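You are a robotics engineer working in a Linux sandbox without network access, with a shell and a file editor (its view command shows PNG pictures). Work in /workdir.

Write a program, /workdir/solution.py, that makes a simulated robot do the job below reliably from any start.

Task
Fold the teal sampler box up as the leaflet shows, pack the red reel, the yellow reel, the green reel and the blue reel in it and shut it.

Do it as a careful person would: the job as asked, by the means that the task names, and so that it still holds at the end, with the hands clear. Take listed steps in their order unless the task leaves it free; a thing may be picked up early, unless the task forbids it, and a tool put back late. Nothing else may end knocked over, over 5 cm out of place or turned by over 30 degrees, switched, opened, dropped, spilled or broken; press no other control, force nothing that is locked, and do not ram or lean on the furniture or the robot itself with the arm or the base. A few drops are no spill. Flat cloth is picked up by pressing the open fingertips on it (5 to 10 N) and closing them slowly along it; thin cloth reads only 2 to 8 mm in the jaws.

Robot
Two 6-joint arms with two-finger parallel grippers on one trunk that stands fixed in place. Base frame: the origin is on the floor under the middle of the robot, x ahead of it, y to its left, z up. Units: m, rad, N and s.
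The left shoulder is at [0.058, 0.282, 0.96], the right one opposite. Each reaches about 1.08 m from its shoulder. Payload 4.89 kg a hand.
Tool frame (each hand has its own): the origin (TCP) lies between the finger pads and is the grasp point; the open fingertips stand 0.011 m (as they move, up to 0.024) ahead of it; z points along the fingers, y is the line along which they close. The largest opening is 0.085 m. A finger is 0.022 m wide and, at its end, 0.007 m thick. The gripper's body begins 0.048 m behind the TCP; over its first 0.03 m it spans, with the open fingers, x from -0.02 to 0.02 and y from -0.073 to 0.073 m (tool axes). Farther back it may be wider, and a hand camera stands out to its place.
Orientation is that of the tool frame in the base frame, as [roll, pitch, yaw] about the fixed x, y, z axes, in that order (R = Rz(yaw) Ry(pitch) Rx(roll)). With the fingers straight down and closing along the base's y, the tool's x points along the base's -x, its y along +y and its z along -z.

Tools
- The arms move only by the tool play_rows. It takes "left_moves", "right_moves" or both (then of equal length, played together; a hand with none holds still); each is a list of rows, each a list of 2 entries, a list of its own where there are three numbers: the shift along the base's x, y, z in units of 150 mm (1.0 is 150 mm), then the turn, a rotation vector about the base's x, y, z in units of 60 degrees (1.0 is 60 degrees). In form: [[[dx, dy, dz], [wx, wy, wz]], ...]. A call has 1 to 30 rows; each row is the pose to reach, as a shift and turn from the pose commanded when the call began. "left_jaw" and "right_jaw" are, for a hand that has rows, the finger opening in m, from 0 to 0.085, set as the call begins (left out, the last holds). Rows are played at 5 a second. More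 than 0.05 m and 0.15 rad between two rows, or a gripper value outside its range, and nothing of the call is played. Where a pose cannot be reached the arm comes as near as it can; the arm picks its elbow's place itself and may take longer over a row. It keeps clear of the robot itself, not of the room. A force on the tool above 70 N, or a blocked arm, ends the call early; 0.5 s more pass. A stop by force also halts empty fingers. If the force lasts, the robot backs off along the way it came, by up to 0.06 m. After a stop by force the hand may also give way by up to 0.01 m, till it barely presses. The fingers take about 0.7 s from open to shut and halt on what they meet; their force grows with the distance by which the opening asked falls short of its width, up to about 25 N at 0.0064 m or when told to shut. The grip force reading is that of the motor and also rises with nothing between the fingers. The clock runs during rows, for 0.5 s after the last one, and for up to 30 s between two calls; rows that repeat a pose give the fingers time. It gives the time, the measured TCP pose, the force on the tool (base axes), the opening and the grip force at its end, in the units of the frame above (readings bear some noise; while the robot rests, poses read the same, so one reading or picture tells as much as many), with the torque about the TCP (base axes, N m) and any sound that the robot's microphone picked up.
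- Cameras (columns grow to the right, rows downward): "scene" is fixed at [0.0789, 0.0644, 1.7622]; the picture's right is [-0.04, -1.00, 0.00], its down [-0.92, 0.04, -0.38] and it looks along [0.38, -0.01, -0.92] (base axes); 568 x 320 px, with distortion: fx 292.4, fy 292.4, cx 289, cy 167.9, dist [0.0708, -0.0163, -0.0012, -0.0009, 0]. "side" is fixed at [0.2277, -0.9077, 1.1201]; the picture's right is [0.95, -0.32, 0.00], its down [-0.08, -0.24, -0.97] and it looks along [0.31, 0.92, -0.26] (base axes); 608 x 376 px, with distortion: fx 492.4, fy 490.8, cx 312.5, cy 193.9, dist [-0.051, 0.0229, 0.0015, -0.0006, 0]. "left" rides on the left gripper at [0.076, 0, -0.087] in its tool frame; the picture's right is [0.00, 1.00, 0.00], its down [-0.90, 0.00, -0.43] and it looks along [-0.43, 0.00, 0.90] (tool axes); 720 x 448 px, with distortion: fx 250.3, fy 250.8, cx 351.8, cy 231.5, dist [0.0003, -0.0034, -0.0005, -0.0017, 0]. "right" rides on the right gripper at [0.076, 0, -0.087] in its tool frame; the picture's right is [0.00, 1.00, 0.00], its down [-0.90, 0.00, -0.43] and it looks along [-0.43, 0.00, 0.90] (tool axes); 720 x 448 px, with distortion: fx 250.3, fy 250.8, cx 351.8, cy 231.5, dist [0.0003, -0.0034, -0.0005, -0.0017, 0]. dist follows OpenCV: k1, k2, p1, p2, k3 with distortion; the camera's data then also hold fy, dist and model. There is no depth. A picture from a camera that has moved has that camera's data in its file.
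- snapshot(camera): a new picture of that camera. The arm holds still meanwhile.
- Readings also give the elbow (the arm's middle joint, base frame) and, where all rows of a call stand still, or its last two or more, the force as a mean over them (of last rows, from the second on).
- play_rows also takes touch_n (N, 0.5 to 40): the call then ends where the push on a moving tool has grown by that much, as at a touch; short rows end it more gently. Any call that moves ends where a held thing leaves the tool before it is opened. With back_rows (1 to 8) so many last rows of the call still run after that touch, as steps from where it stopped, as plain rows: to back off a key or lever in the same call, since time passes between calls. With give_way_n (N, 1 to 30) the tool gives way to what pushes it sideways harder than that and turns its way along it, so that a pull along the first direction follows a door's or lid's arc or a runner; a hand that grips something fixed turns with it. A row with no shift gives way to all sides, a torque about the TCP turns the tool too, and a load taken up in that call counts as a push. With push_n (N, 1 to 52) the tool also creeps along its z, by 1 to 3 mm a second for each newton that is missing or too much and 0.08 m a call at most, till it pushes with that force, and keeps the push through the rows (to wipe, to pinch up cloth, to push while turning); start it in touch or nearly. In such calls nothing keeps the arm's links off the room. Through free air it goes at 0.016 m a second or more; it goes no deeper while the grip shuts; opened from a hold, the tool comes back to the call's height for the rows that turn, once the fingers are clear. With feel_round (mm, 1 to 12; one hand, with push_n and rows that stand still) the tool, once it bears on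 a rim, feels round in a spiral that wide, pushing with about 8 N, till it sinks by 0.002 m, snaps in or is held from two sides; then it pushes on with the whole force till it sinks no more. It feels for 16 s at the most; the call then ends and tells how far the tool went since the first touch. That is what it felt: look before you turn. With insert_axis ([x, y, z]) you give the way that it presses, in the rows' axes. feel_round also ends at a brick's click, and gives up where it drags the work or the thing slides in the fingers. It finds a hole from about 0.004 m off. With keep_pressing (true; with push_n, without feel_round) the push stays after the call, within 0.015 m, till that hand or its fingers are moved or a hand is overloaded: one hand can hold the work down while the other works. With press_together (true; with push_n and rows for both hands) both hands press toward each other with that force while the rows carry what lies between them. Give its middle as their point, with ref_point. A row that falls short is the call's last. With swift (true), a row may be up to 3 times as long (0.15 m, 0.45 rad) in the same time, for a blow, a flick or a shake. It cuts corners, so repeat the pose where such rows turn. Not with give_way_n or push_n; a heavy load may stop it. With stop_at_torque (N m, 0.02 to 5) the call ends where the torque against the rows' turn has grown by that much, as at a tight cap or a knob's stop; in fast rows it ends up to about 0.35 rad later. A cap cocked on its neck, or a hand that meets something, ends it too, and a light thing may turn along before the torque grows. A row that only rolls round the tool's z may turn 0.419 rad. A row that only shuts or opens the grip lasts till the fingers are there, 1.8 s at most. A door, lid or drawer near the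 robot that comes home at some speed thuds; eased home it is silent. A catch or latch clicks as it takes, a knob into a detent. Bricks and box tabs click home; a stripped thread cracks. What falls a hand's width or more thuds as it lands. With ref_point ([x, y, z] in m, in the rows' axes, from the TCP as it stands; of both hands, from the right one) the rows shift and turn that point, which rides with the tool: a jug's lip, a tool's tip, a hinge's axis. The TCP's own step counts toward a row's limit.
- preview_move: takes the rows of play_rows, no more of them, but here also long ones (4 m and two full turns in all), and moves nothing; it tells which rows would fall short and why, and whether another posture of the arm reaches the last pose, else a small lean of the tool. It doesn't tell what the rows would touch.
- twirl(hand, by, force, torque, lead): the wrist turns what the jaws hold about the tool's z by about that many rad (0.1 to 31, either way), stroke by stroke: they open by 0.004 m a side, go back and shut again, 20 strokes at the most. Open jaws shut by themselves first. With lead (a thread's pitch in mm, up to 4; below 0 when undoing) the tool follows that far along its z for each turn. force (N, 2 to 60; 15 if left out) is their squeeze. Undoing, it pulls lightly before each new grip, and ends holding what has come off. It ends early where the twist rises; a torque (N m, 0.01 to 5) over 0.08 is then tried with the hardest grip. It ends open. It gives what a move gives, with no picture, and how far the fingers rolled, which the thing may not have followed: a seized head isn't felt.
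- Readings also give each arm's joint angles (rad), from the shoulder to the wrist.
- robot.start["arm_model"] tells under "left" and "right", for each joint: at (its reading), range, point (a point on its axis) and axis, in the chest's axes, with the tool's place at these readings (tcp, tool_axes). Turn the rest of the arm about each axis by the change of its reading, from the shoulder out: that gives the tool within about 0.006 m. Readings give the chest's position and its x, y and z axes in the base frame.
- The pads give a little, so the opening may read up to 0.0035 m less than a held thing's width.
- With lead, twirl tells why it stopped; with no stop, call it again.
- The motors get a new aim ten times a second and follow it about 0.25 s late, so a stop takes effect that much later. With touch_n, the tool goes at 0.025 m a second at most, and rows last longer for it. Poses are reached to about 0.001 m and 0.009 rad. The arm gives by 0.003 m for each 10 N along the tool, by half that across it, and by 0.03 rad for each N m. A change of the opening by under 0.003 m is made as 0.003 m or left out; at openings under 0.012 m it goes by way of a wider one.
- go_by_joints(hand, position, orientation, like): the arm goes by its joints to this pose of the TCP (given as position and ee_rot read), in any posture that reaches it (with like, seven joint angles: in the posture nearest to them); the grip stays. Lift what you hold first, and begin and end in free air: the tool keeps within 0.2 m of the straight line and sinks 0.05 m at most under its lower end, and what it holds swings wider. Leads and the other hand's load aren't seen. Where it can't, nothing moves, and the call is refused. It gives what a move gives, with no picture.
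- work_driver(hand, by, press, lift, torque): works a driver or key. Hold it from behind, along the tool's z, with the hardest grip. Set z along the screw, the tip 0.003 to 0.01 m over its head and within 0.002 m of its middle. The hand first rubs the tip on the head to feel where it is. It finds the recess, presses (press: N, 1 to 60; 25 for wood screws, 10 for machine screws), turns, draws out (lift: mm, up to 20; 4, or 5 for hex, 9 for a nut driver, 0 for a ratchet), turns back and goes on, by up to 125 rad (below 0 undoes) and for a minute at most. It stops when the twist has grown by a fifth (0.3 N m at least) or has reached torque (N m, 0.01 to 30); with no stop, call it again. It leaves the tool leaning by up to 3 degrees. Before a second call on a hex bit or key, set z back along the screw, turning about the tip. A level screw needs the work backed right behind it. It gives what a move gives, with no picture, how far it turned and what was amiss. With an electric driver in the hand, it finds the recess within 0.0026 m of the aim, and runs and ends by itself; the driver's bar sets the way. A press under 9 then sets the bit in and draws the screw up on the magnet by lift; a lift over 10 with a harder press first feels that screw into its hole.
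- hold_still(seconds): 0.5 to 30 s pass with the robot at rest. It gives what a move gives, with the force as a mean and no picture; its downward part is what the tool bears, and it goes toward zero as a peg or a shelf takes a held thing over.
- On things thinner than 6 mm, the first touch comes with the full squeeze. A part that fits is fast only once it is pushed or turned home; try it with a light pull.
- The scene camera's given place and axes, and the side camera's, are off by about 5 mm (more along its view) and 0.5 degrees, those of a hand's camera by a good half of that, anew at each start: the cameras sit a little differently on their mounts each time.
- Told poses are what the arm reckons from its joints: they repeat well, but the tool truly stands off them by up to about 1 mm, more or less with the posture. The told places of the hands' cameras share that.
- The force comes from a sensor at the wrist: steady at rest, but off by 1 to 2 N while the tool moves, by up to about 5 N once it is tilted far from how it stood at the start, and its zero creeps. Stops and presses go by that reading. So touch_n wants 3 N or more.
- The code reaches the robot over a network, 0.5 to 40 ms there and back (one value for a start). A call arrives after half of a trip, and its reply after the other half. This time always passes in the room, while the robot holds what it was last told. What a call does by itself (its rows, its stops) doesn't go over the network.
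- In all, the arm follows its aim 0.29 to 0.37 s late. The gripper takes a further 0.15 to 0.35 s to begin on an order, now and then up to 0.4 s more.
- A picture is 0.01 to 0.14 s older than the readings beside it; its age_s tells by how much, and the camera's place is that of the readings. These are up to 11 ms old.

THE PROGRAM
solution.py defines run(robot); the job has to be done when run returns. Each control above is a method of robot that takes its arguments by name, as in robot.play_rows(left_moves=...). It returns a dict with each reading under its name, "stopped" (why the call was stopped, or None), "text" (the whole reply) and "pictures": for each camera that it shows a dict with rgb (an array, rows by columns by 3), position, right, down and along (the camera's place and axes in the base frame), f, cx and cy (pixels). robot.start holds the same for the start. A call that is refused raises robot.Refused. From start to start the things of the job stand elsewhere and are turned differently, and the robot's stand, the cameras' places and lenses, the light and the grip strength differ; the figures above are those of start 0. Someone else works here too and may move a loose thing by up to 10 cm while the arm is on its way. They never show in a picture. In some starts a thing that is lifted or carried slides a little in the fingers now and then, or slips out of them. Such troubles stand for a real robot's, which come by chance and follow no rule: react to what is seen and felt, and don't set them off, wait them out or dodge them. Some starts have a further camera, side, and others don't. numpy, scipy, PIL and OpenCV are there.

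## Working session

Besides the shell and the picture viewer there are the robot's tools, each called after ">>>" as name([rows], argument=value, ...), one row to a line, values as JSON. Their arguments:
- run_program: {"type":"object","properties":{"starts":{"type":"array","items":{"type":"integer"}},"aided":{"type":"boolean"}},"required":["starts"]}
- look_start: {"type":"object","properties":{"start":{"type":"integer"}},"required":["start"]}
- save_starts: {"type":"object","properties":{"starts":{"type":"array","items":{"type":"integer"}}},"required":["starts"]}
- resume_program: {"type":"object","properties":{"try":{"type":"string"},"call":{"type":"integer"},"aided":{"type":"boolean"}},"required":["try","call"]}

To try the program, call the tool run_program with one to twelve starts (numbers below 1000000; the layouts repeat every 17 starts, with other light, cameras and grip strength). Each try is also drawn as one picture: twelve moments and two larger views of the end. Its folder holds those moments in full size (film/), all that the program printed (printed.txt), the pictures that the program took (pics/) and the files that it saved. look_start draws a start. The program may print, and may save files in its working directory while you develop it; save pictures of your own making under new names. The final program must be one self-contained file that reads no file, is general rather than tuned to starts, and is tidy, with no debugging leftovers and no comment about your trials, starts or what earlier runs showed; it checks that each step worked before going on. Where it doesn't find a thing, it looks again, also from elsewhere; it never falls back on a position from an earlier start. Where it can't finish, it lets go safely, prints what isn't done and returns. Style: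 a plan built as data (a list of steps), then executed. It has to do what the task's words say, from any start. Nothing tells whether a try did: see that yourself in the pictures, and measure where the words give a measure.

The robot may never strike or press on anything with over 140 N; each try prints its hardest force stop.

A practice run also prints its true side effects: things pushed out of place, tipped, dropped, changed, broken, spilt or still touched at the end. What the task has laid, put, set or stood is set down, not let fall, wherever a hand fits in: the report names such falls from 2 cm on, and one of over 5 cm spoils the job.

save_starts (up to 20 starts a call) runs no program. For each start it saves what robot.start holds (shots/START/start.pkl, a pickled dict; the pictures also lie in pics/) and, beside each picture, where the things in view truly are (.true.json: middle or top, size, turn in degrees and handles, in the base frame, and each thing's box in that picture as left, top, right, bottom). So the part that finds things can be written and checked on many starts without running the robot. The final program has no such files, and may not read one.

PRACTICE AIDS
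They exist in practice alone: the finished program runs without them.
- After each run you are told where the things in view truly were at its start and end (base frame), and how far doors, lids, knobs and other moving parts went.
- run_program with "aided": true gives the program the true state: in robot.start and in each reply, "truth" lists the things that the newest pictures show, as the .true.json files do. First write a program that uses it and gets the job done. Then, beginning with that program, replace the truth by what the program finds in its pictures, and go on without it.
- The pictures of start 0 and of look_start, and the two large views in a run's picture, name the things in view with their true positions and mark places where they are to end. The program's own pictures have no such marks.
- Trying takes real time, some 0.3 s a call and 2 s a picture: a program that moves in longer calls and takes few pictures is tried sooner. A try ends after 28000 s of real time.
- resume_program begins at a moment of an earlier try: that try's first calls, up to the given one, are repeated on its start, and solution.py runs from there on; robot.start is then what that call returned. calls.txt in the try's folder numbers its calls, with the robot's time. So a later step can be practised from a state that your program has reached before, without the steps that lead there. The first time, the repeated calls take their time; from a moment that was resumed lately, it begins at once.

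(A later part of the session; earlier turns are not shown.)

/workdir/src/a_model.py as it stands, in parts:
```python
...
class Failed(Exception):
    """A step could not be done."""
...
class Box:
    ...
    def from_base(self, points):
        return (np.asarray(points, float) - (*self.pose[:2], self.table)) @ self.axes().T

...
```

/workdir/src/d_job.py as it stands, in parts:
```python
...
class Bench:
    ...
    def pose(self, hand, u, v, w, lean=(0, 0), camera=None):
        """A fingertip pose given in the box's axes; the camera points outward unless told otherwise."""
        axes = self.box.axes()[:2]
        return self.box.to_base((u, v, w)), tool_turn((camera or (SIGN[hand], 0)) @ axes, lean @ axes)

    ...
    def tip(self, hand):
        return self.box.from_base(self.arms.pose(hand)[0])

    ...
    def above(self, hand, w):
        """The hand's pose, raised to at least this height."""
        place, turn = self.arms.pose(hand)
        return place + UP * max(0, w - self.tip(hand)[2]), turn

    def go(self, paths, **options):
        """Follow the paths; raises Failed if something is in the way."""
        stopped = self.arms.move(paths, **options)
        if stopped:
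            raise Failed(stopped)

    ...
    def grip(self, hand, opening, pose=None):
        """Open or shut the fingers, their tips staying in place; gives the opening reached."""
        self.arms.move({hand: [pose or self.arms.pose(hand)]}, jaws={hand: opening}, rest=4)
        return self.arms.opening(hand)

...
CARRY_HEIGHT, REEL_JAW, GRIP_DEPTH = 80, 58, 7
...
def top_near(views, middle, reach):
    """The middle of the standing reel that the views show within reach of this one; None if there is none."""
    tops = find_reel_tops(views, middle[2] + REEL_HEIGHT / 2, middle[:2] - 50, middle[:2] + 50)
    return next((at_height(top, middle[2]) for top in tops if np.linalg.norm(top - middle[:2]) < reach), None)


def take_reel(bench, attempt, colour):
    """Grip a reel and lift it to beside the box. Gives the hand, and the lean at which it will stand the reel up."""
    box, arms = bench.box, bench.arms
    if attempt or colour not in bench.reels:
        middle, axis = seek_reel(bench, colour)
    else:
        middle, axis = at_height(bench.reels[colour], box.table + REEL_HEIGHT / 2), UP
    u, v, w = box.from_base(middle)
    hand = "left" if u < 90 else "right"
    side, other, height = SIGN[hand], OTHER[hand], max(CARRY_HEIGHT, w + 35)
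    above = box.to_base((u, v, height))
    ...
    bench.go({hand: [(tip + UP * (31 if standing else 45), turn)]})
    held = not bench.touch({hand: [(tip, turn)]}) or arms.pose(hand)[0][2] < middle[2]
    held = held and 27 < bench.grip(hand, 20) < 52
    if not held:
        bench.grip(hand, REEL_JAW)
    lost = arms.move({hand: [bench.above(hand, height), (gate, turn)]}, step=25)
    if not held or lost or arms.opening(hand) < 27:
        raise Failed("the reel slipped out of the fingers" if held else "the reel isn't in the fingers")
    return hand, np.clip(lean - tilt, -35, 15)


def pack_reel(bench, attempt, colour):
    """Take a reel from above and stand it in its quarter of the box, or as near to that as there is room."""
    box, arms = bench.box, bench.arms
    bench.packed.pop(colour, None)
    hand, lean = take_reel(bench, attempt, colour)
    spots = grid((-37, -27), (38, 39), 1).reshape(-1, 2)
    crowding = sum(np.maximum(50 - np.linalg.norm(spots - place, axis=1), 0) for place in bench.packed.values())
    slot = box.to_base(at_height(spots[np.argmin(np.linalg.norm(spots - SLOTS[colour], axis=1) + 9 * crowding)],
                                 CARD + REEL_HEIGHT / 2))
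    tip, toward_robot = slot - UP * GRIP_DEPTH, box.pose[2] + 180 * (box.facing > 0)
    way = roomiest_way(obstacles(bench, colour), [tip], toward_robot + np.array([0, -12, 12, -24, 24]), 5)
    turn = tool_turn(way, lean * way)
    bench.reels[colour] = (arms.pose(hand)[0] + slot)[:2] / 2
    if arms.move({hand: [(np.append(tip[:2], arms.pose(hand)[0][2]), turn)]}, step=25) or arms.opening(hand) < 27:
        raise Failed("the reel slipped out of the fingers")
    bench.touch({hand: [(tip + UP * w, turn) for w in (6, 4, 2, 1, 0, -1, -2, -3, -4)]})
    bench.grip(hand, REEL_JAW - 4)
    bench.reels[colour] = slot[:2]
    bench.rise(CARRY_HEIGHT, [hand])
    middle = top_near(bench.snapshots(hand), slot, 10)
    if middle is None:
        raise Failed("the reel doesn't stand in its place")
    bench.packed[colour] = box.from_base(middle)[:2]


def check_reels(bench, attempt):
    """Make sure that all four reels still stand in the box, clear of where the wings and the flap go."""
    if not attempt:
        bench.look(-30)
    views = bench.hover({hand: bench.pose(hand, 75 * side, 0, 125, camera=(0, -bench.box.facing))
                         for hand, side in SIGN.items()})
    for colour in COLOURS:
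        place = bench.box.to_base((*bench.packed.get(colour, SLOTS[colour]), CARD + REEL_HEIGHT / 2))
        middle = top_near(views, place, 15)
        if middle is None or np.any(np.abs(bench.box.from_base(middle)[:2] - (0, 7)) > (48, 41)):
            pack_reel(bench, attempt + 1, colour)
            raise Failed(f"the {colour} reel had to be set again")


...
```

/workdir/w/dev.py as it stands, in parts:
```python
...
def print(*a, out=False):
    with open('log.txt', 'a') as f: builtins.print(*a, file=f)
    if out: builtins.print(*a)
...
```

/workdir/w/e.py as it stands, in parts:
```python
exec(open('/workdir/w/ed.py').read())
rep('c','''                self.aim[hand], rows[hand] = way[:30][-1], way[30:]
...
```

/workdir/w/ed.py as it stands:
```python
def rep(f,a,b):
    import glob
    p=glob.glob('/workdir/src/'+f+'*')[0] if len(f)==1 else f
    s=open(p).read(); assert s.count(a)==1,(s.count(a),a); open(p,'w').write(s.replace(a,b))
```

```bash
cd /workdir && cat src/a_model.py src/c_arms.py; cat w/mk.py w/dev.py w/ed.py w/sum.sh
```

```text
"""Fold the teal sampler box, pack the four reels in it and shut it.

Lengths are in mm and angles in degrees, except where they go to the robot.
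The box has its own axes: u across it toward the robot's right, v toward the
lid and w up from the table, with the origin under the middle of its floor.
"""
from collections import namedtuple

import cv2
import numpy as np
from scipy import ndimage
from scipy.optimize import least_squares
from scipy.spatial.transform import Rotation

HANDS = ("left", "right")
SIGN = {"left": -1, "right": 1}
OTHER = {"left": "right", "right": "left"}
COLOURS = ("red", "yellow", "green", "blue")
UP = np.array([0.0, 0.0, 1.0])


class Failed(Exception):
    """A step could not be done."""


def unit(vector):
    return np.asarray(vector, float) / np.linalg.norm(vector, axis=-1, keepdims=True)


def cos_sin(degrees):
    return np.cos(np.radians(degrees)), np.sin(np.radians(degrees))


def at_height(points, height):
    points = np.asarray(points, float)
    return np.concatenate([points, np.full(points.shape[:-1] + (1,), height)], -1)


# ---------------------------------------------------------------- the things

CARD = 3.0
WALL = 45.3
REEL_RADIUS, REEL_HEIGHT = 22.0, 32.0


class Panel:
    """A panel of the flat blank: its crease, the way out from it, and the edges that can show."""

    def __init__(self, parent, crease, out, length, *cuts):
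        self.parent, self.length = parent, length
        self.crease, self.out = np.array(crease, float), np.array(out, float)
        self.cuts = [np.array(cut, float) for cut in cuts]
        self.outline = np.concatenate(self.cuts)


def make_panels():
    def both_ends(*cut):
        return cut, [(-u, v) for u, v in cut[::-1]]

    def all_round(*cut):
        return list(cut) + both_ends(*cut)[1]

    panels = {
        "floor": Panel(None, (0, 0), (0, 1), 0, all_round((83.2, 71.5), (83.2, -73.2))),
        "front wall": Panel("floor", (0, -71.5), (0, -1), WALL, *both_ends((82, -71.5), (82, -116.8))),
        "wall top": Panel("front wall", (0, -116.8), (0, -1), 6.2, all_round((79, -123), (79, -115.8))),
        "inner wall": Panel("wall top", (0, -123), (0, -1), 42.8, all_round(
            (78.5, -123), (75.5, -165.8), (60, -165.8), (60, -168.8), (29, -168.8), (29, -165.8))),
        "back wall": Panel("floor", (0, 71.5), (0, 1), WALL, *both_ends((81, 71.5), (81, 116.8))),
        "lid": Panel("back wall", (0, 116.8), (0, 1), 133.2, [(77, 116.8)], [(77, 250)], [(-77, 250)], [(-77, 116.8)]),
        "flap": Panel("lid", (0, 250), (0, 1), 36, all_round((71.6, 250), (60, 285.7))),
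    }
    for hand, s in SIGN.items():
        def mirrored(*cut):
            return [(s * u, v) for u, v in cut]

        side = hand + " side"
        panels[side] = Panel("floor", (s * 81.5, 0), (s, 0), 45, mirrored((81.5, -68.5)),
                             mirrored((126.3, -68.5), (126.3, 68.5)), mirrored((81.5, 68.5)))
        panels[hand + " front ear"] = Panel(side, (s * 104, -68.5), (0, -1), 57, mirrored(
            (124.5, -68.5), (124.5, -107), (114, -126.6), (84, -126.6)), mirrored((84, -68.5)))
        panels[hand + " back ear"] = Panel(side, (s * 104, 68.5), (0, 1), 51, mirrored(
            (124.5, 68.5), (124.5, 101), (114, 120), (84, 120)), mirrored((84, 68.5)))
        panels[hand + " wing"] = Panel("lid", (s * 77, 196), (s, 0), 36.5, mirrored(
            (77, 122.5), (90, 127.7), (102, 140), (113.6, 162.5), (113.6, 228.5), (77, 242)))
    return panels


PANELS = make_panels()


class Box:
    """Where the box lies and how far each of its creases is folded."""

    def __init__(self, x, y, heading, table):
        self.pose = np.array([x, y, heading], float)
        self.table = table
        self.facing = 1 if cos_sin(heading)[0] > 0 else -1
        self.angles = dict.fromkeys(PANELS, 0.0)

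    def axes(self, pose=None):
        c, s = cos_sin((self.pose if pose is None else pose)[2])
        return np.array([[self.facing * s, -self.facing * c, 0], [c, s, 0], [0, 0, 1]])

    def to_base(self, points, pose=None):
        x, y, _ = self.pose if pose is None else pose
        return np.asarray(points, float) @ self.axes(pose) + (x, y, self.table)

    def from_base(self, points):
        return (np.asarray(points, float) - (*self.pose[:2], self.table)) @ self.axes().T

    def folded(self, name, points, angles=None):
        """Where points of a panel, given as on the flat blank, are once it is folded."""
        angles = {**self.angles, **(angles or {})}
        while PANELS[name].parent:
            panel = PANELS[name]
            if angles[name]:
                pivot = at_height(panel.crease, CARD / 2)
                axis = np.cross(at_height(panel.out, 0), UP)
                turn = Rotation.from_rotvec(axis * np.radians(angles[name])).as_matrix()
                points = (points - pivot) @ turn.T + pivot
            name = panel.parent
        return points


# -------------------------------------------------------------------- seeing

class View:
    """A picture with its camera, a hand's own fingers blacked out.

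    A mount is the shift and turn of a camera from its told place, in its own axes.
    """

    def __init__(self, camera, picture, mounts, opening=0):
        self.camera, self.mounts = camera, mounts
        self.place = 1000 * np.array(picture["position"], float)
        self.axes = np.array([picture[k] for k in ("right", "down", "along")], float)
        self.focal = np.array([picture["f"], picture.get("fy", picture["f"])])
        self.centre = np.array([picture["cx"], picture["cy"]])
        self.dist = (list(picture.get("dist", ())) + [0] * 5)[:5]
        self.rgb = cv2.GaussianBlur(np.asarray(picture["rgb"], np.float32), (0, 0), 0.6)
        if camera in HANDS:
            rows, columns = np.indices(self.rgb.shape[:2])
            aside = np.abs(columns - self.centre[0]) / self.focal[0] - opening / 240
            below = (rows - self.centre[1]) / self.focal[1]
            hidden = (below > 0.06) & (aside < 0.12) | (below > 0.13 + 0.62 * np.maximum(aside, 0))
            self.rgb[hidden & ((aside > -0.04) | (below > 0.45))] = 0

    def project(self, points, mount=None):
        mount = self.mounts.get(self.camera, np.zeros(6)) if mount is None else mount
        turn = Rotation.from_rotvec(np.radians(mount[3:])).as_matrix()
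        local = ((np.asarray(points) - self.place) @ self.axes.T - mount[:3]) @ turn
        depth = np.maximum(local[..., 2], 1.0)
        x, y = np.clip(local[..., 0] / depth, -2, 2), np.clip(local[..., 1] / depth, -2, 2)
        k1, k2, p1, p2, k3 = self.dist
        r2 = np.minimum(x * x + y * y, 3.5)
        scale = 1 + r2 * (k1 + r2 * (k2 + r2 * k3))
        bent = np.stack([x * scale + 2 * p1 * x * y + p2 * (r2 + 2 * x * x),
                         y * scale + 2 * p2 * x * y + p1 * (r2 + 2 * y * y)], -1)
        return bent * self.focal + self.centre

    def at_pixels(self, pixels):
        """The colours at a two-dimensional array of pixels; black outside the picture."""
        return cv2.remap(self.rgb, pixels.astype(np.float32), None, cv2.INTER_LINEAR)

    def at_points(self, points):
        return self.at_pixels(self.project(points))


def tealness(rgb):
    """From 0 to 1: how much a colour is that of the card's face."""
    r, g, b = np.moveaxis(rgb, -1, 0)
    lead = (np.minimum(g, 1.25 * b) - r) / (np.maximum(g, b) + 8)
    return np.clip((lead - 0.1) / 0.25, 0, 1) * (b < 1.45 * g)


def grid(low, high, step):
    """Points that cover a rectangle, indexed by x and then y."""
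    xs, ys = (np.arange(a, b, step) for a, b in zip(low, high))
    return np.stack(np.meshgrid(xs, ys, indexing="ij"), -1).astype(float)


def search_box(views, heights, headings=range(0, 360, 4), angles=None):
    """The best match of the box's shape, folded by these angles, with the teal in the views: (score, box)."""
    step, reach = 6, 44
    cells = grid((0, -800), (1200, 800), step)
    middle = np.array([0, 59, 0])
    outlines = [Box(0, 0, 0, 0).folded(name, at_height(panel.outline, CARD), angles) for name, panel in PANELS.items()]
    rise = np.median(np.concatenate(outlines)[:, 2])
    shapes = []
    for heading in headings:
        axes = Box(0, 0, heading, 0).axes()
        shape = np.zeros((2 * reach + 1,) * 2, np.uint8)
        for outline in outlines:
            corners = ((outline - middle) @ axes)[:, 1::-1] / step + reach
            cv2.fillPoly(shape, [np.round(corners * 16).astype(np.int32)], 1, shift=4)
        rim = cv2.dilate(shape, np.ones((9, 9), np.uint8)) - shape
        shapes.append((heading, axes, (shape.astype(np.float32) - rim) / np.float32(shape.sum())))
    best = (-1, None)
    for height in heights:
        seen = [tealness(view.at_points(at_height(cells, height + rise))) for view in views]
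        teal = ((np.max(seen, 0) + np.mean(seen, 0)) / 2).astype(np.float32)
        for heading, axes, shape in shapes:
            _, score, _, (j, i) = cv2.minMaxLoc(cv2.matchTemplate(teal, shape, cv2.TM_CCORR))
            if score > best[0]:
                best = (score, Box(*(cells[i + reach, j + reach] - (middle @ axes)[:2]), heading, height))
    return best


# -------------------------------------------------------------------- moving

def tip_ahead(opening):
    """How far the fingertips stand ahead of the TCP; they swing on links."""
    link = 57.15
    return 24 - link + np.sqrt(link ** 2 - (opening / 2 - 5.3) ** 2)


def tool_turn(camera_way, lean):
    """Fingers down, the camera toward camera_way, the wrist leaning toward lean by its length."""
    x = unit(camera_way)
    upright = Rotation.from_matrix(np.stack([x, np.cross(-UP, x), -UP], 1))
    return Rotation.from_rotvec(np.cross(UP, np.radians(lean))) * upright


def swing(hand, start, goal):
    """The rotation vector from start to goal, the way round that keeps the camera off the other hand."""
    turn = (goal * start.inv()).as_rotvec()
    inward = SIGN[hand] * (Rotation.from_rotvec(turn / 2) * start).apply((1, 0, 0))[1]
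    return turn - 2 * np.pi * unit(turn) if np.linalg.norm(turn) > 1.5 and inward > 0.5 else turn


def hand_gap(points, tip, camera_way, opening):
    """How far the nearest of these points stays from an upright hand."""
    x, y, up = np.array([camera_way, np.cross(UP, camera_way), UP]) @ (points - tip).T
    span = np.interp(up, (0, 35, 70), (opening / 2 + 7, opening / 2 + 17, 72))
    back = np.interp(up, (35, 45, 95, 105), (11, 20, 20, 45))
    front = np.interp(up, (35, 45, 80, 90), (11, 20, 20, 100))
    return np.max([np.abs(y) - span, x - front, -x - back, -up], 0).min()


class Arms:
    """Plays paths of the fingertips. A pose is (tip in the base frame, rotation)."""

    def __init__(self, robot):
        self.robot, self.reading = robot, robot.start
        self.jaw = {hand: min(self.opening(hand), 85) for hand in HANDS}
        self.aim = {hand: self.tcp(hand) for hand in HANDS}
        self.zero = dict.fromkeys(HANDS, 0)
        self.clicks = 0

    def tcp(self, hand):
        return (1000 * np.array(self.reading[hand + "_position"]),
                Rotation.from_euler("xyz", self.reading[hand + "_ee_rot"]))

    def pose(self, hand):
        place, turn = self.tcp(hand)
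        return place + turn.apply(UP * tip_ahead(self.jaw[hand])), turn

    def stretch(self, hand):
        """How far the hand is from its shoulder, seen from above."""
        return np.linalg.norm(self.tcp(hand)[0][:2] - (58, -282 * SIGN[hand]))

    def opening(self, hand):
        return 1000 * self.reading[hand + "_opening"]

    def force(self, hand):
        reading = self.reading.get(hand + "_mean force", self.reading[hand + "_contact_force"])
        return np.array(reading) - self.zero[hand]

    def settle(self):
        """With both hands at rest in free air: zero the forces and drop any drift of the aims."""
        for hand in HANDS:
            self.zero[hand] += self.force(hand)
            (place, turn), (aim, facing) = self.tcp(hand), self.aim[hand]
            if np.linalg.norm(place - aim) > 1.2 or (turn * facing.inv()).magnitude() > 0.012:
                self.aim[hand] = place, turn

    def note(self, reply):
        self.reading = reply
        self.clicks += sum(line.count("click") for line in reply["text"].splitlines() if line.startswith("heard"))

    def wait(self, seconds):
        self.note(self.robot.hold_still(seconds=seconds))

    def rows(self, paths, step):
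        """TCP poses along the paths, a row apart, the hands passing their waypoints together."""
        ahead = {hand: UP * tip_ahead(self.jaw[hand]) for hand in paths}
        now = {hand: (self.aim[hand][0] + self.aim[hand][1].apply(ahead[hand]), self.aim[hand][1]) for hand in paths}
        rows = {hand: [] for hand in paths}
        for index in range(max(map(len, paths.values()))):
            goal = {hand: path[min(index, len(path) - 1)] for hand, path in paths.items()}
            shift = {hand: goal[hand][0] - now[hand][0] for hand in paths}
            turn = {hand: swing(hand, now[hand][1], goal[hand][1]) for hand in paths}
            count = 1 + int(max(max(np.linalg.norm(shift[hand]) / step, np.linalg.norm(turn[hand]) / 0.14)
                                for hand in paths))
            for hand in paths:
                for share in np.arange(1, count + 1) / count:
                    rotation = Rotation.from_rotvec(turn[hand] * share) * now[hand][1]
                    rows[hand].append((now[hand][0] + shift[hand] * share - rotation.apply(ahead[hand]), rotation))
            now = goal
        return rows

    def move(self, paths, step=40, rest=0, jaws=None, **options):
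        """Follow the paths at step mm a row. Gives the reason if the robot stopped early."""
        for hand, opening in (jaws or {}).items():
            self.jaw[hand] = opening
            options[hand + "_jaw"] = opening / 1000
        rows = {hand: way + way[-1:] * rest for hand, way in self.rows(paths, step).items()}
        while any(rows.values()):
            for hand, way in rows.items():
                origin, facing = self.aim[hand]
                options[hand + "_moves"] = [
                    [((place - origin) / 150).tolist(), ((turn * facing.inv()).as_rotvec() * 3 / np.pi).tolist()]
                    for place, turn in way[:30]]
            self.note(self.robot.play_rows(**options))
            if self.reading["stopped"]:
                self.aim = {hand: self.tcp(hand) for hand in HANDS}
                return self.reading["stopped"]
            for hand, way in rows.items():
                self.aim[hand], rows[hand] = way[:30][-1], way[30:]
            short = [hand for hand in paths if hand + " hand out of reach" in self.reading["text"]
                     and np.linalg.norm(self.tcp(hand)[0] - self.aim[hand][0]) > 2]
            if short:
                self.aim.update({hand: self.tcp(hand) for hand in short})
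                return "the arm doesn't reach there"
        return None
# mk.py [final] [stop=N] [from=RUNDIR:INDEX] [hook=FILE]
import sys,glob,json
A=dict(a.split('=') for a in sys.argv[1:] if '=' in a)
s=''.join(open(f).read() for f in sorted(glob.glob('/workdir/src/*.py')))
if 'final' not in sys.argv:
    R=None
    if 'from' in A:
        d,i=A['from'].split(':'); d=glob.glob('/workdir/runs/'+d+'*')[0]
        R=[r for r in (json.loads(l[3:]) for l in open(d+'/log.txt') if l.startswith('#S')) if r['index']==int(i)][0]; print(d.split('/')[-1],'call',R['call'])
    s+=open('/workdir/w/dev.py').read().replace("'.\\n' * 1500","' ' * 4000")+'RESUME=%r\nSTOP=%s\n'%(R,A.get('stop'))
    if 'hook' in A: s+=open(A['hook']).read()
compile(s,'s','exec'); open('/workdir/solution.py','w').write(s); print(len(s.splitlines()),'lines')


# ======== dev hooks
import sys, json
np.set_printoptions(precision=1, suppress=True, linewidth=200)
import builtins
def print(*a, out=False):
    with open('log.txt', 'a') as f: builtins.print(*a, file=f)
    if out: builtins.print(*a)
class Spy:
    def __init__(s, robot, n):
        s.r, s.n, s.start, s.Refused, s.T, s.old, s.t = robot, n, robot.start, robot.Refused, {}, {}, 0
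        s.take(robot.start)
    def take(s, r):
        t = r.get('truth') or []
        s.t = r.get('time_s', s.t)
        for x in (t['things'] if isinstance(t, dict) else t):
            n = x['name']
            if n == 'teal sampler box' or n.endswith('reel'): s.T['box' if 'box' in n else n[0].upper()] = tuple(round(c*1000) for c in x['centre']) + ((round(x['yaw']),) if 'box' in n else ()) + (x['tilt'],)
            elif n.startswith('teal') and 'now' in x: s.T[''.join(w[0] for w in n.split()[3:])] = x['now']
    def news(s):
        o = {k: v for k, v in sorted(s.T.items()) if np.max(np.abs(np.subtract(v, s.old.get(k, 0)))) > (1.1 if isinstance(v, tuple) else 0.9)}
        s.old.update(o); return ' '.join('%s=%s' % (k, str(v).replace(' ', '')) for k, v in o.items())
    def __getattr__(s, name):
        def call(**k):
            r = getattr(s.r, name)(**k); s.n += 1; s.take(r); return r
        return call
def wrap(owner, name, say):
    f = owner[name] if isinstance(owner, dict) else getattr(owner, name)
    def g(*a, **k):
        r = f(*a, **k); say(r, *a, **k); return r
    owner.__setitem__(name, g) if isinstance(owner, dict) else setattr(owner, name, g)
def state(b):
    return dict(pose=b.box.pose.tolist(), table=b.box.table, angles=b.box.angles, mounts={h: m.tolist() for h, m in b.mounts.items()},
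                borders=[(w.tolist(), d) for w, d in b.borders], reels={c: list(p) for c, p in b.reels.items()},
                packed={c: list(p) for c, p in b.packed.items()}, latched=bool(b.latched), jaw=b.arms.jaw)
def restore(b, S):
    b.box = Box(*S['pose'], S['table']); b.box.angles = dict(S['angles']); b.mounts.update({h: np.array(m) for h, m in S['mounts'].items()})
    b.borders = [(np.array(w), d) for w, d in S['borders']]; b.reels = {c: np.array(p) for c, p in S['reels'].items()}
    b.packed = {c: np.array(p) for c, p in S['packed'].items()}; b.latched = S['latched']; b.arms.jaw = dict(S['jaw'])
def run(robot):
    robot = Spy(robot, RESUME['call'] if RESUME else 0)
    if RESUME: robot.start = robot.hold_still(seconds=0.5)
    b = Bench(robot); G = globals()
    SPH = np.array([(0,0,14,10),(0,0,-5,13),(0,18,-28,15),(0,-18,-28,15),(0,42,-62,21),(0,-42,-62,21),(0,42,-88,21),(0,-42,-88,21),(0,0,-105,40),(0,0,-140,42),(0,0,-180,45),(0,0,-220,48),(0,0,-270,52),(82,0,-98,28),(55,0,-115,18)], float)
    near = [99]
    def rowed(rows, arms, *a):
        for i in range(len(list(rows.values())[0])):
            P = [rows[h][i] if h in rows else arms.aim[h] for h in HANDS]
            A, B = [p + t.apply(SPH[:, :3]) for p, t in P]
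            near[0] = min(near[0], (np.linalg.norm(A[:, None] - B, axis=2) - SPH[:, 3] - SPH[:, 3:]).min())
    wrap(Arms, 'rows', rowed)
    def moved(r, arms, paths, **k):
        f = sys._getframe(2)
        while f.f_code.co_name in ('go', 'g'): f = f.f_back
        hd = [l for l in arms.reading['text'].splitlines() if l.startswith('heard') or 'short' in l]
        print(' ', robot.n, '%s:%d' % (f.f_code.co_name, f.f_lineno), *['%s%s F%s%s' % (h[0], b.tip(h), b.force(h), ' o%.1f' % arms.opening(h) if arms.opening(h) > 1 else '') for h in paths if b.box], robot.news(), (r or '')[:50], *[x[:150] for x in hd], 'NEAR%.0f' % near[0] if near[0] < 20 else ''); near[0] = 99
    wrap(Arms, 'move', moved)
    def fitted(r, box, views, names, *a, **k):
        T = robot.T.get('box'); e = (box.from_base(T[:3])[:2], '%.1f' % ((box.pose[2] - T[3] - 90 + 180) % 360 - 180)) if T else ()
        print('   fit', robot.n, *r, box.pose, '%.1f' % box.table, 'true at', *e)
    last = []
    def anyfit(r, box, views, names, *a, **k):
        if k: fitted(r, box, views, names)
        else: last.append(r)
    wrap(G, 'fit_box', anyfit)
    wrap(Bench, 'locate', lambda r, *a: (fitted(max(last, key=sum), b.box, 0, 0), last.clear()))
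    wrap(G, 'best_angles', lambda r, box, v, name, c: (print('   angle', r), print('#A', json.dumps([robot.n, name[0], robot.T, state(b)]))))
    wrap(G, 'lid_angle', lambda r, *a: print('   lid %.1f %.2f' % r, robot.news()))
    wrap(G, 'search_box', lambda r, *a: print('   search %.2f' % r[0], r[1].pose, r[1].table))
    wrap(G, 'find_border', lambda r, *a: print('   border', r[0].round(2).tolist(), '%.0f' % r[1]))
    wrap(Bench, 'spot_reels', lambda r, *a: print('   reels', len(b.tops), ''.join(c[0] for c in b.reels), robot.news()))
    wrap(G, 'fit_reel', lambda r, v, c, *a: print('   seek', c, '%.2f' % r[0], r[1], None if r[2] is None else r[2].round(2).tolist(), robot.T.get(c[0].upper())))
    wrap(G, 'top_near', lambda r, v, m, *a: print('   top', m, r))
    if RESUME: restore(b, RESUME); b.arms.settle()
    for index, step in list(enumerate(PLAN))[RESUME['index'] if RESUME else 0:STOP]:
        print('==', index, step.what, 'call', robot.n, 't', robot.t)
        if b.box: print('#S', json.dumps(dict(state(b), index=index, call=robot.n)))
        if 'HOOK' in G: HOOK(b, index)
        if carry_out(b, step):
            print('FAILED', index, step.what, robot.t, out=True); return
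    print('DONE', robot.t, out=True)
def rep(f,a,b):
    import glob
    p=glob.glob('/workdir/src/'+f+'*')[0] if len(f)==1 else f
    s=open(p).read(); assert s.count(a)==1,(s.count(a),a); open(p,'w').write(s.replace(a,b))
#!/bin/bash
for d in /workdir/runs/$1_start*; do echo "--- $(basename $d)"; grep -vE '^(#|==|  [0-9 ]|\.$)' $d/log.txt | sed -E 's/^ +//' | cut -c1-200; done
```

```bash
cd /workdir && ls runs | tail -30; d=$(ls -d runs/044_start1000*); ls $d; cat $d/printed.txt; ls $d/pics | tr '\n' ' ' | cut -c1-3000
```

```text
043_start208
043_start211
043_start212
043_start215
043_start216
043_start222
043_start24
043_start240
043_start258
043_start55
044_start1000
044_start1001
044_start1002
044_start1003
044_start1004
044_start1005
044_start1006
044_start1007
044_start1008
044_start1009
044_start1010
044_start1011
045_start1000
045_start1006
045_start1008
046_start1008
047_start1008
048_start1008
049_start1008
050_start1008
calls.txt
film
film.png
pics
printed.txt
solution.py
pack the green reel: the reel has been moved
pack the green reel: the reel isn't in the fingers
pack the green reel: the reel isn't in the fingers
The box is folded, packed and shut.
000_left.json 000_left.png 000_right.json 000_right.png 000_scene.json 000_scene.png 000_side.json 000_side.png 001_scene.json 001_scene.png 003_left.json 003_left.png 004_right.json 004_right.png 007_left.json 007_left.png 008_right.json 008_right.png 013_left.json 013_left.png 014_right.json 014_right.png 031_left.json 031_left.png 032_right.json 032_right.png 049_left.json 049_left.png 050_right.json 050_right.png 067_left.json 067_left.png 068_right.json 068_right.png 084_left.json 084_left.png 085_right.json 085_right.png 111_left.json 111_left.png 112_right.json 112_right.png 116_left.json 116_left.png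 117_right.json 117_right.png 122_left.json 122_left.png 123_right.json 123_right.png 137_left.json 137_left.png 138_right.json 138_right.png 153_left.json 153_left.png 154_right.json 154_right.png 167_left.json 167_left.png 168_right.json 168_right.png 178_left.json 178_left.png 179_right.json 179_right.png 182_left.json 182_left.png 192_left.json 192_left.png 194_left.json 194_left.png 204_left.json 204_left.png 206_left.json 206_left.png 209_left.json 209_left.png 210_right.json 210_right.png 212_left.json 212_left.png 213_right.json 213_right.png 215_left.json 215_left.png 216_right.json 216_right.png 219_left.json 219_left.png 227_left.json 227_left.png 228_right.json 228_right.png 230_left.json 230_left.png 231_right.json 231_right.png 234_left.json 234_left.png 235_right.json 235_right.png 237_left.json 237_left.png 244_left.json 244_left.png 245_right.json 245_right.png 247_left.json 247_left.png 248_right.json 248_right.png 251_left.json 251_left.png 252_right.json 252_right.png 254_left.json 254_left.png 264_left.json 264_left.png 266_left.json 266_left.png 275_left.json 275_left.png 277_left.json 277_left.png 278_right.json 278_right.png 281_left.json 281_left.png 282_right.json 282_right.png 301_left.json 301_left.png 302_right.json 302_right.png 
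```

```bash
cd /workdir && cat w/rp.py w/show.py; d=$(ls -d runs/044_start1000*); sed -n 170,260p $d/calls.txt | cut -c1-220
```

```text
import glob, json, os, sys
for f in ('a_model','b_see','c_arms','d_job'): exec(open('/workdir/src/%s.py'%f).read())
from PIL import Image
np.set_printoptions(precision=1, suppress=True, linewidth=200)
def views(d, nums, mounts):
    V=[]
    for n in nums:
        p=glob.glob('%s/pics/%03d_*.png'%(d,n))[0]
        pic=json.load(open(p[:-4]+'.json')); pic['rgb']=np.array(Image.open(p).convert('RGB'))
        V.append(View(p[:-4].split('_')[-1],pic,mounts))
    return V
def surveyed(d):
    mounts={h:np.zeros(6) for h in HANDS}
    nums=[int(os.path.basename(p)[:3]) for p in sorted(glob.glob(d+'/pics/*.png')) if '000_' not in os.path.basename(p)][1:5]
    V=views(d,nums,mounts); box=search_box(V,[745])[1]
    names=[n for n in PANELS if n not in ("floor", "front wall", "wall top", "back wall")]
    fit_box(box,V,names,(14,8,4,2,1),mounts=True)
    return box,mounts
import sys, glob, os, numpy as np, cv2
from PIL import Image
# show.py RUN [cols] [width] names...   (RUN: number or 'last'); names: substrings of picture files
run=sys.argv[1]
d=sorted(glob.glob('runs/*'),key=lambda p:int(os.path.basename(p).split('_')[0]))[-1] if run=='last' else glob.glob('runs/'+run+'*')[0]
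cols=int(sys.argv[2]); W=int(sys.argv[3]); names=sys.argv[4:]
fs=sorted(f for f in glob.glob(d+'/pics/*.png') if not os.path.basename(f).startswith('000'))
if names: fs=[f for n in names for f in sorted(glob.glob(d+'/pics/*.png')+glob.glob(d+'/*.png')+glob.glob(d+'/film/*.png')) if n in f[len(d):] and ('000_' in n or '/000_' not in f)]
ims=[]
for f in fs:
    im=np.array(Image.open(f).convert('RGB'))
    if 'side' in f and os.environ.get('CROP'):
        a=list(map(int,os.environ['CROP'].split(','))); im=im[a[1]:a[3],a[0]:a[2]]
    if f.endswith(('_left.png','_right.png')): im=im[::-1,::-1]
    im=cv2.resize(im,(W,int(W*448/720)),interpolation=cv2.INTER_CUBIC if W>im.shape[1] else cv2.INTER_AREA)
    im=(255*(im/255)**0.75).astype(np.uint8)
    cv2.putText(im,os.path.basename(f)[:-4],(4,16),0,0.55,(255,255,0),2); ims.append(im)
while len(ims)%cols: ims.append(np.zeros_like(ims[0]))
Image.fromarray(np.vstack([np.hstack(ims[i:i+cols]) for i in range(0,len(ims),cols)])).save('w/a.png'); print(d,len(fs))
170 347.7 s play_rows
171 347.7 s snapshot
172 349.2 s play_rows
173 352.1 s play_rows
174 352.1 s snapshot
175 352.2 s snapshot
176 355.3 s play_rows
177 355.3 s snapshot
178 355.4 s snapshot
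179 359.1 s play_rows
180 359.1 s snapshot
181 359.2 s snapshot
182 367.4 s play_rows
183 367.4 s snapshot
184 368.3 s play_rows
185 370.4 s play_rows
186 372.1 s play_rows
187 373.7 s play_rows
188 376.2 s play_rows
189 377.7 s play_rows
190 379.9 s play_rows
191 379.9 s snapshot
192 380.0 s snapshot
193 383.2 s play_rows
194 383.2 s snapshot
195 383.3 s snapshot
196 387.0 s play_rows
197 387.0 s snapshot
198 387.1 s snapshot
199 393.3 s play_rows
200 393.4 s snapshot
201 394.3 s play_rows
202 395.4 s play_rows
203 397.0 s play_rows
204 398.7 s play_rows
205 400.2 s play_rows
206 403.4 s play_rows
207 403.4 s snapshot
208 403.5 s snapshot
209 406.4 s play_rows
210 406.4 s snapshot
211 406.5 s snapshot
212 410.2 s play_rows
213 410.2 s snapshot
214 410.3 s snapshot
215 417.4 s play_rows
216 417.4 s snapshot
217 418.3 s play_rows
218 420.4 s play_rows
219 422.1 s play_rows
220 423.9 s play_rows
221 426.6 s play_rows
222 430.9 s play_rows
223 432.6 s play_rows
224 433.9 s play_rows
225 433.9 s snapshot
226 436.2 s play_rows
227 436.2 s snapshot
228 437.3 s play_rows
229 439.4 s play_rows
230 441.1 s play_rows
231 442.5 s play_rows
232 444.6 s play_rows
233 448.9 s play_rows
234 450.6 s play_rows
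235 451.9 s play_rows
236 451.9 s snapshot
237 455.0 s play_rows
238 455.0 s snapshot
239 455.1 s snapshot
240 459.5 s play_rows
241 459.5 s snapshot
242 459.6 s snapshot
243 462.9 s play_rows
244 464.8 s play_rows
245 467.9 s play_rows
246 469.1 s play_rows
247 470.4 s play_rows
248 471.5 s play_rows
249 477.6 s play_rows
250 479.3 s play_rows
251 482.4 s play_rows
252 485.2 s play_rows
253 486.9 s play_rows
254 489.4 s play_rows
255 490.6 s play_rows
256 492.5 s play_rows
257 495.7 s play_rows
258 497.9 s play_rows
259 502.4 s play_rows
260 502.4 s snapshot
```

```bash
cd /workdir && python3 w/show.py 044_start1000 3 560 206_left 212_left 215_left 219_left 227_left 234_left 237_left 251_left 254_left
```

```text
runs/044_start1000 9
```

View /workdir/w/a.png

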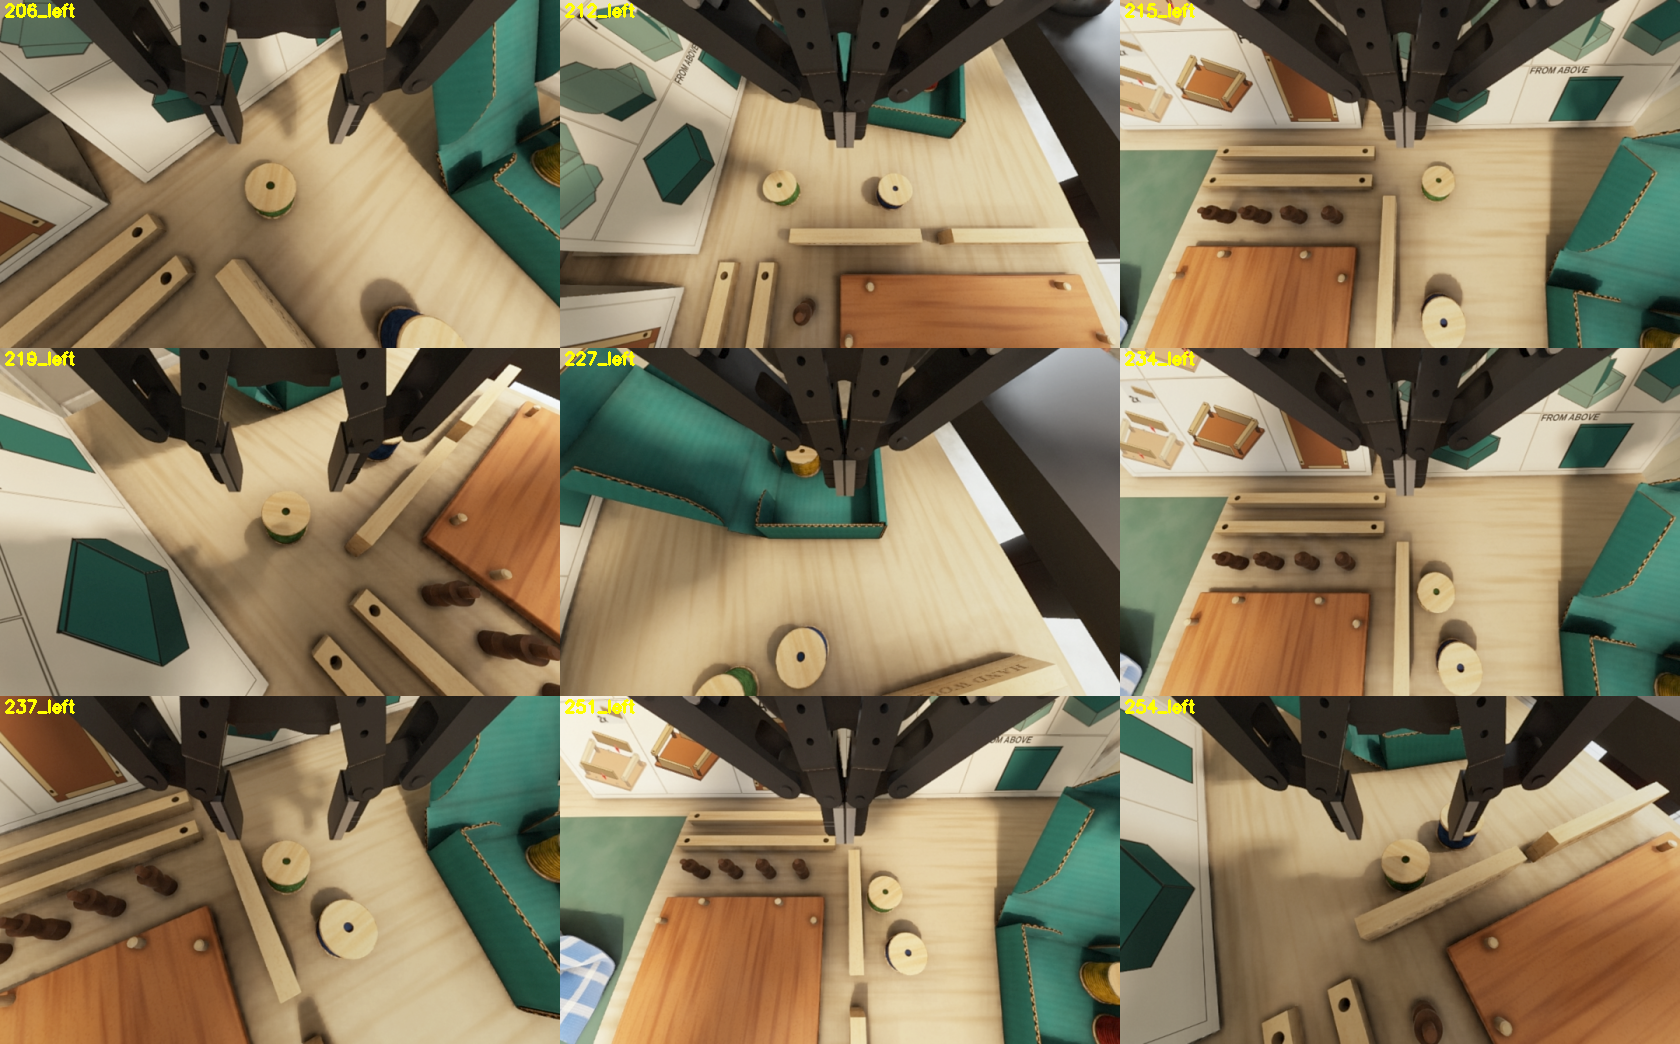

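```bash
cd /workdir && cp -r src bak/src_050 && python3 - <<'E'
exec(open('/workdir/w/ed.py').read())
rep('d','''    """Grip a reel and lift it to beside the box. Gives the hand, and the lean at which it will stand the reel up."""
''','''    """Grip a reel and lift it to beside the box. Gives the hand, the lean that stands the reel up, and the way back."""
''')
rep('d','''    return hand, np.clip(lean - tilt, -35, 15)
''','''    return hand, np.clip(lean - tilt, -35, 15), [(gate, turn), (above, turn)]
''')
rep('d','''    hand, lean = take_reel(bench, attempt, colour)
''','''    hand, lean, way_back = take_reel(bench, attempt, colour)
''')
rep('d','''    bench.grip(hand, REEL_JAW - 4)
    bench.reels[colour] = slot[:2]
''','''    if arms.pose(hand)[0][2] > tip[2] + 20:
        bench.reels[colour] = way_back[-1][0][:2]
        bench.go({hand: [bench.above(hand, CARRY_HEIGHT), *way_back]}, step=25)
        raise Failed("something is in the reel's place")
    bench.grip(hand, REEL_JAW - 4)
    bench.reels[colour] = slot[:2]
''')
rep('d','''        middle = top_near(views, place, 15)
        if middle is None or np.any(np.abs(bench.box.from_base(middle)[:2] - (0, 7)) > (48, 41)):
            pack_reel(bench, attempt + 1, colour)
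            raise Failed(f"the {colour} reel had to be set again")
''','''        middle = top_near(views, place, 21)
        if middle is None:
            pack_reel(bench, attempt + 1, colour)
            raise Failed(f"the {colour} reel had to be packed again")
        if np.any(np.abs(bench.box.from_base(middle)[:2] - (0, 7)) > (48, 41)):
            bench.reels[colour] = middle[:2]
            pack_reel(bench, 0, colour)
            raise Failed(f"the {colour} reel had to be set again")
''')
E
awk 'length>120' src/*.py; python3 w/mk.py; python3 -c "
for s in range(2000,2024): print(s,s%17,end='; ')"
```

```text
1402 lines
2000 11; 2001 12; 2002 13; 2003 14; 2004 15; 2005 16; 2006 0; 2007 1; 2008 2; 2009 3; 2010 4; 2011 5; 2012 6; 2013 7; 2014 8; 2015 9; 2016 10; 2017 11; 2018 12; 2019 13; 2020 14; 2021 15; 2022 16; 2023 0; 
```

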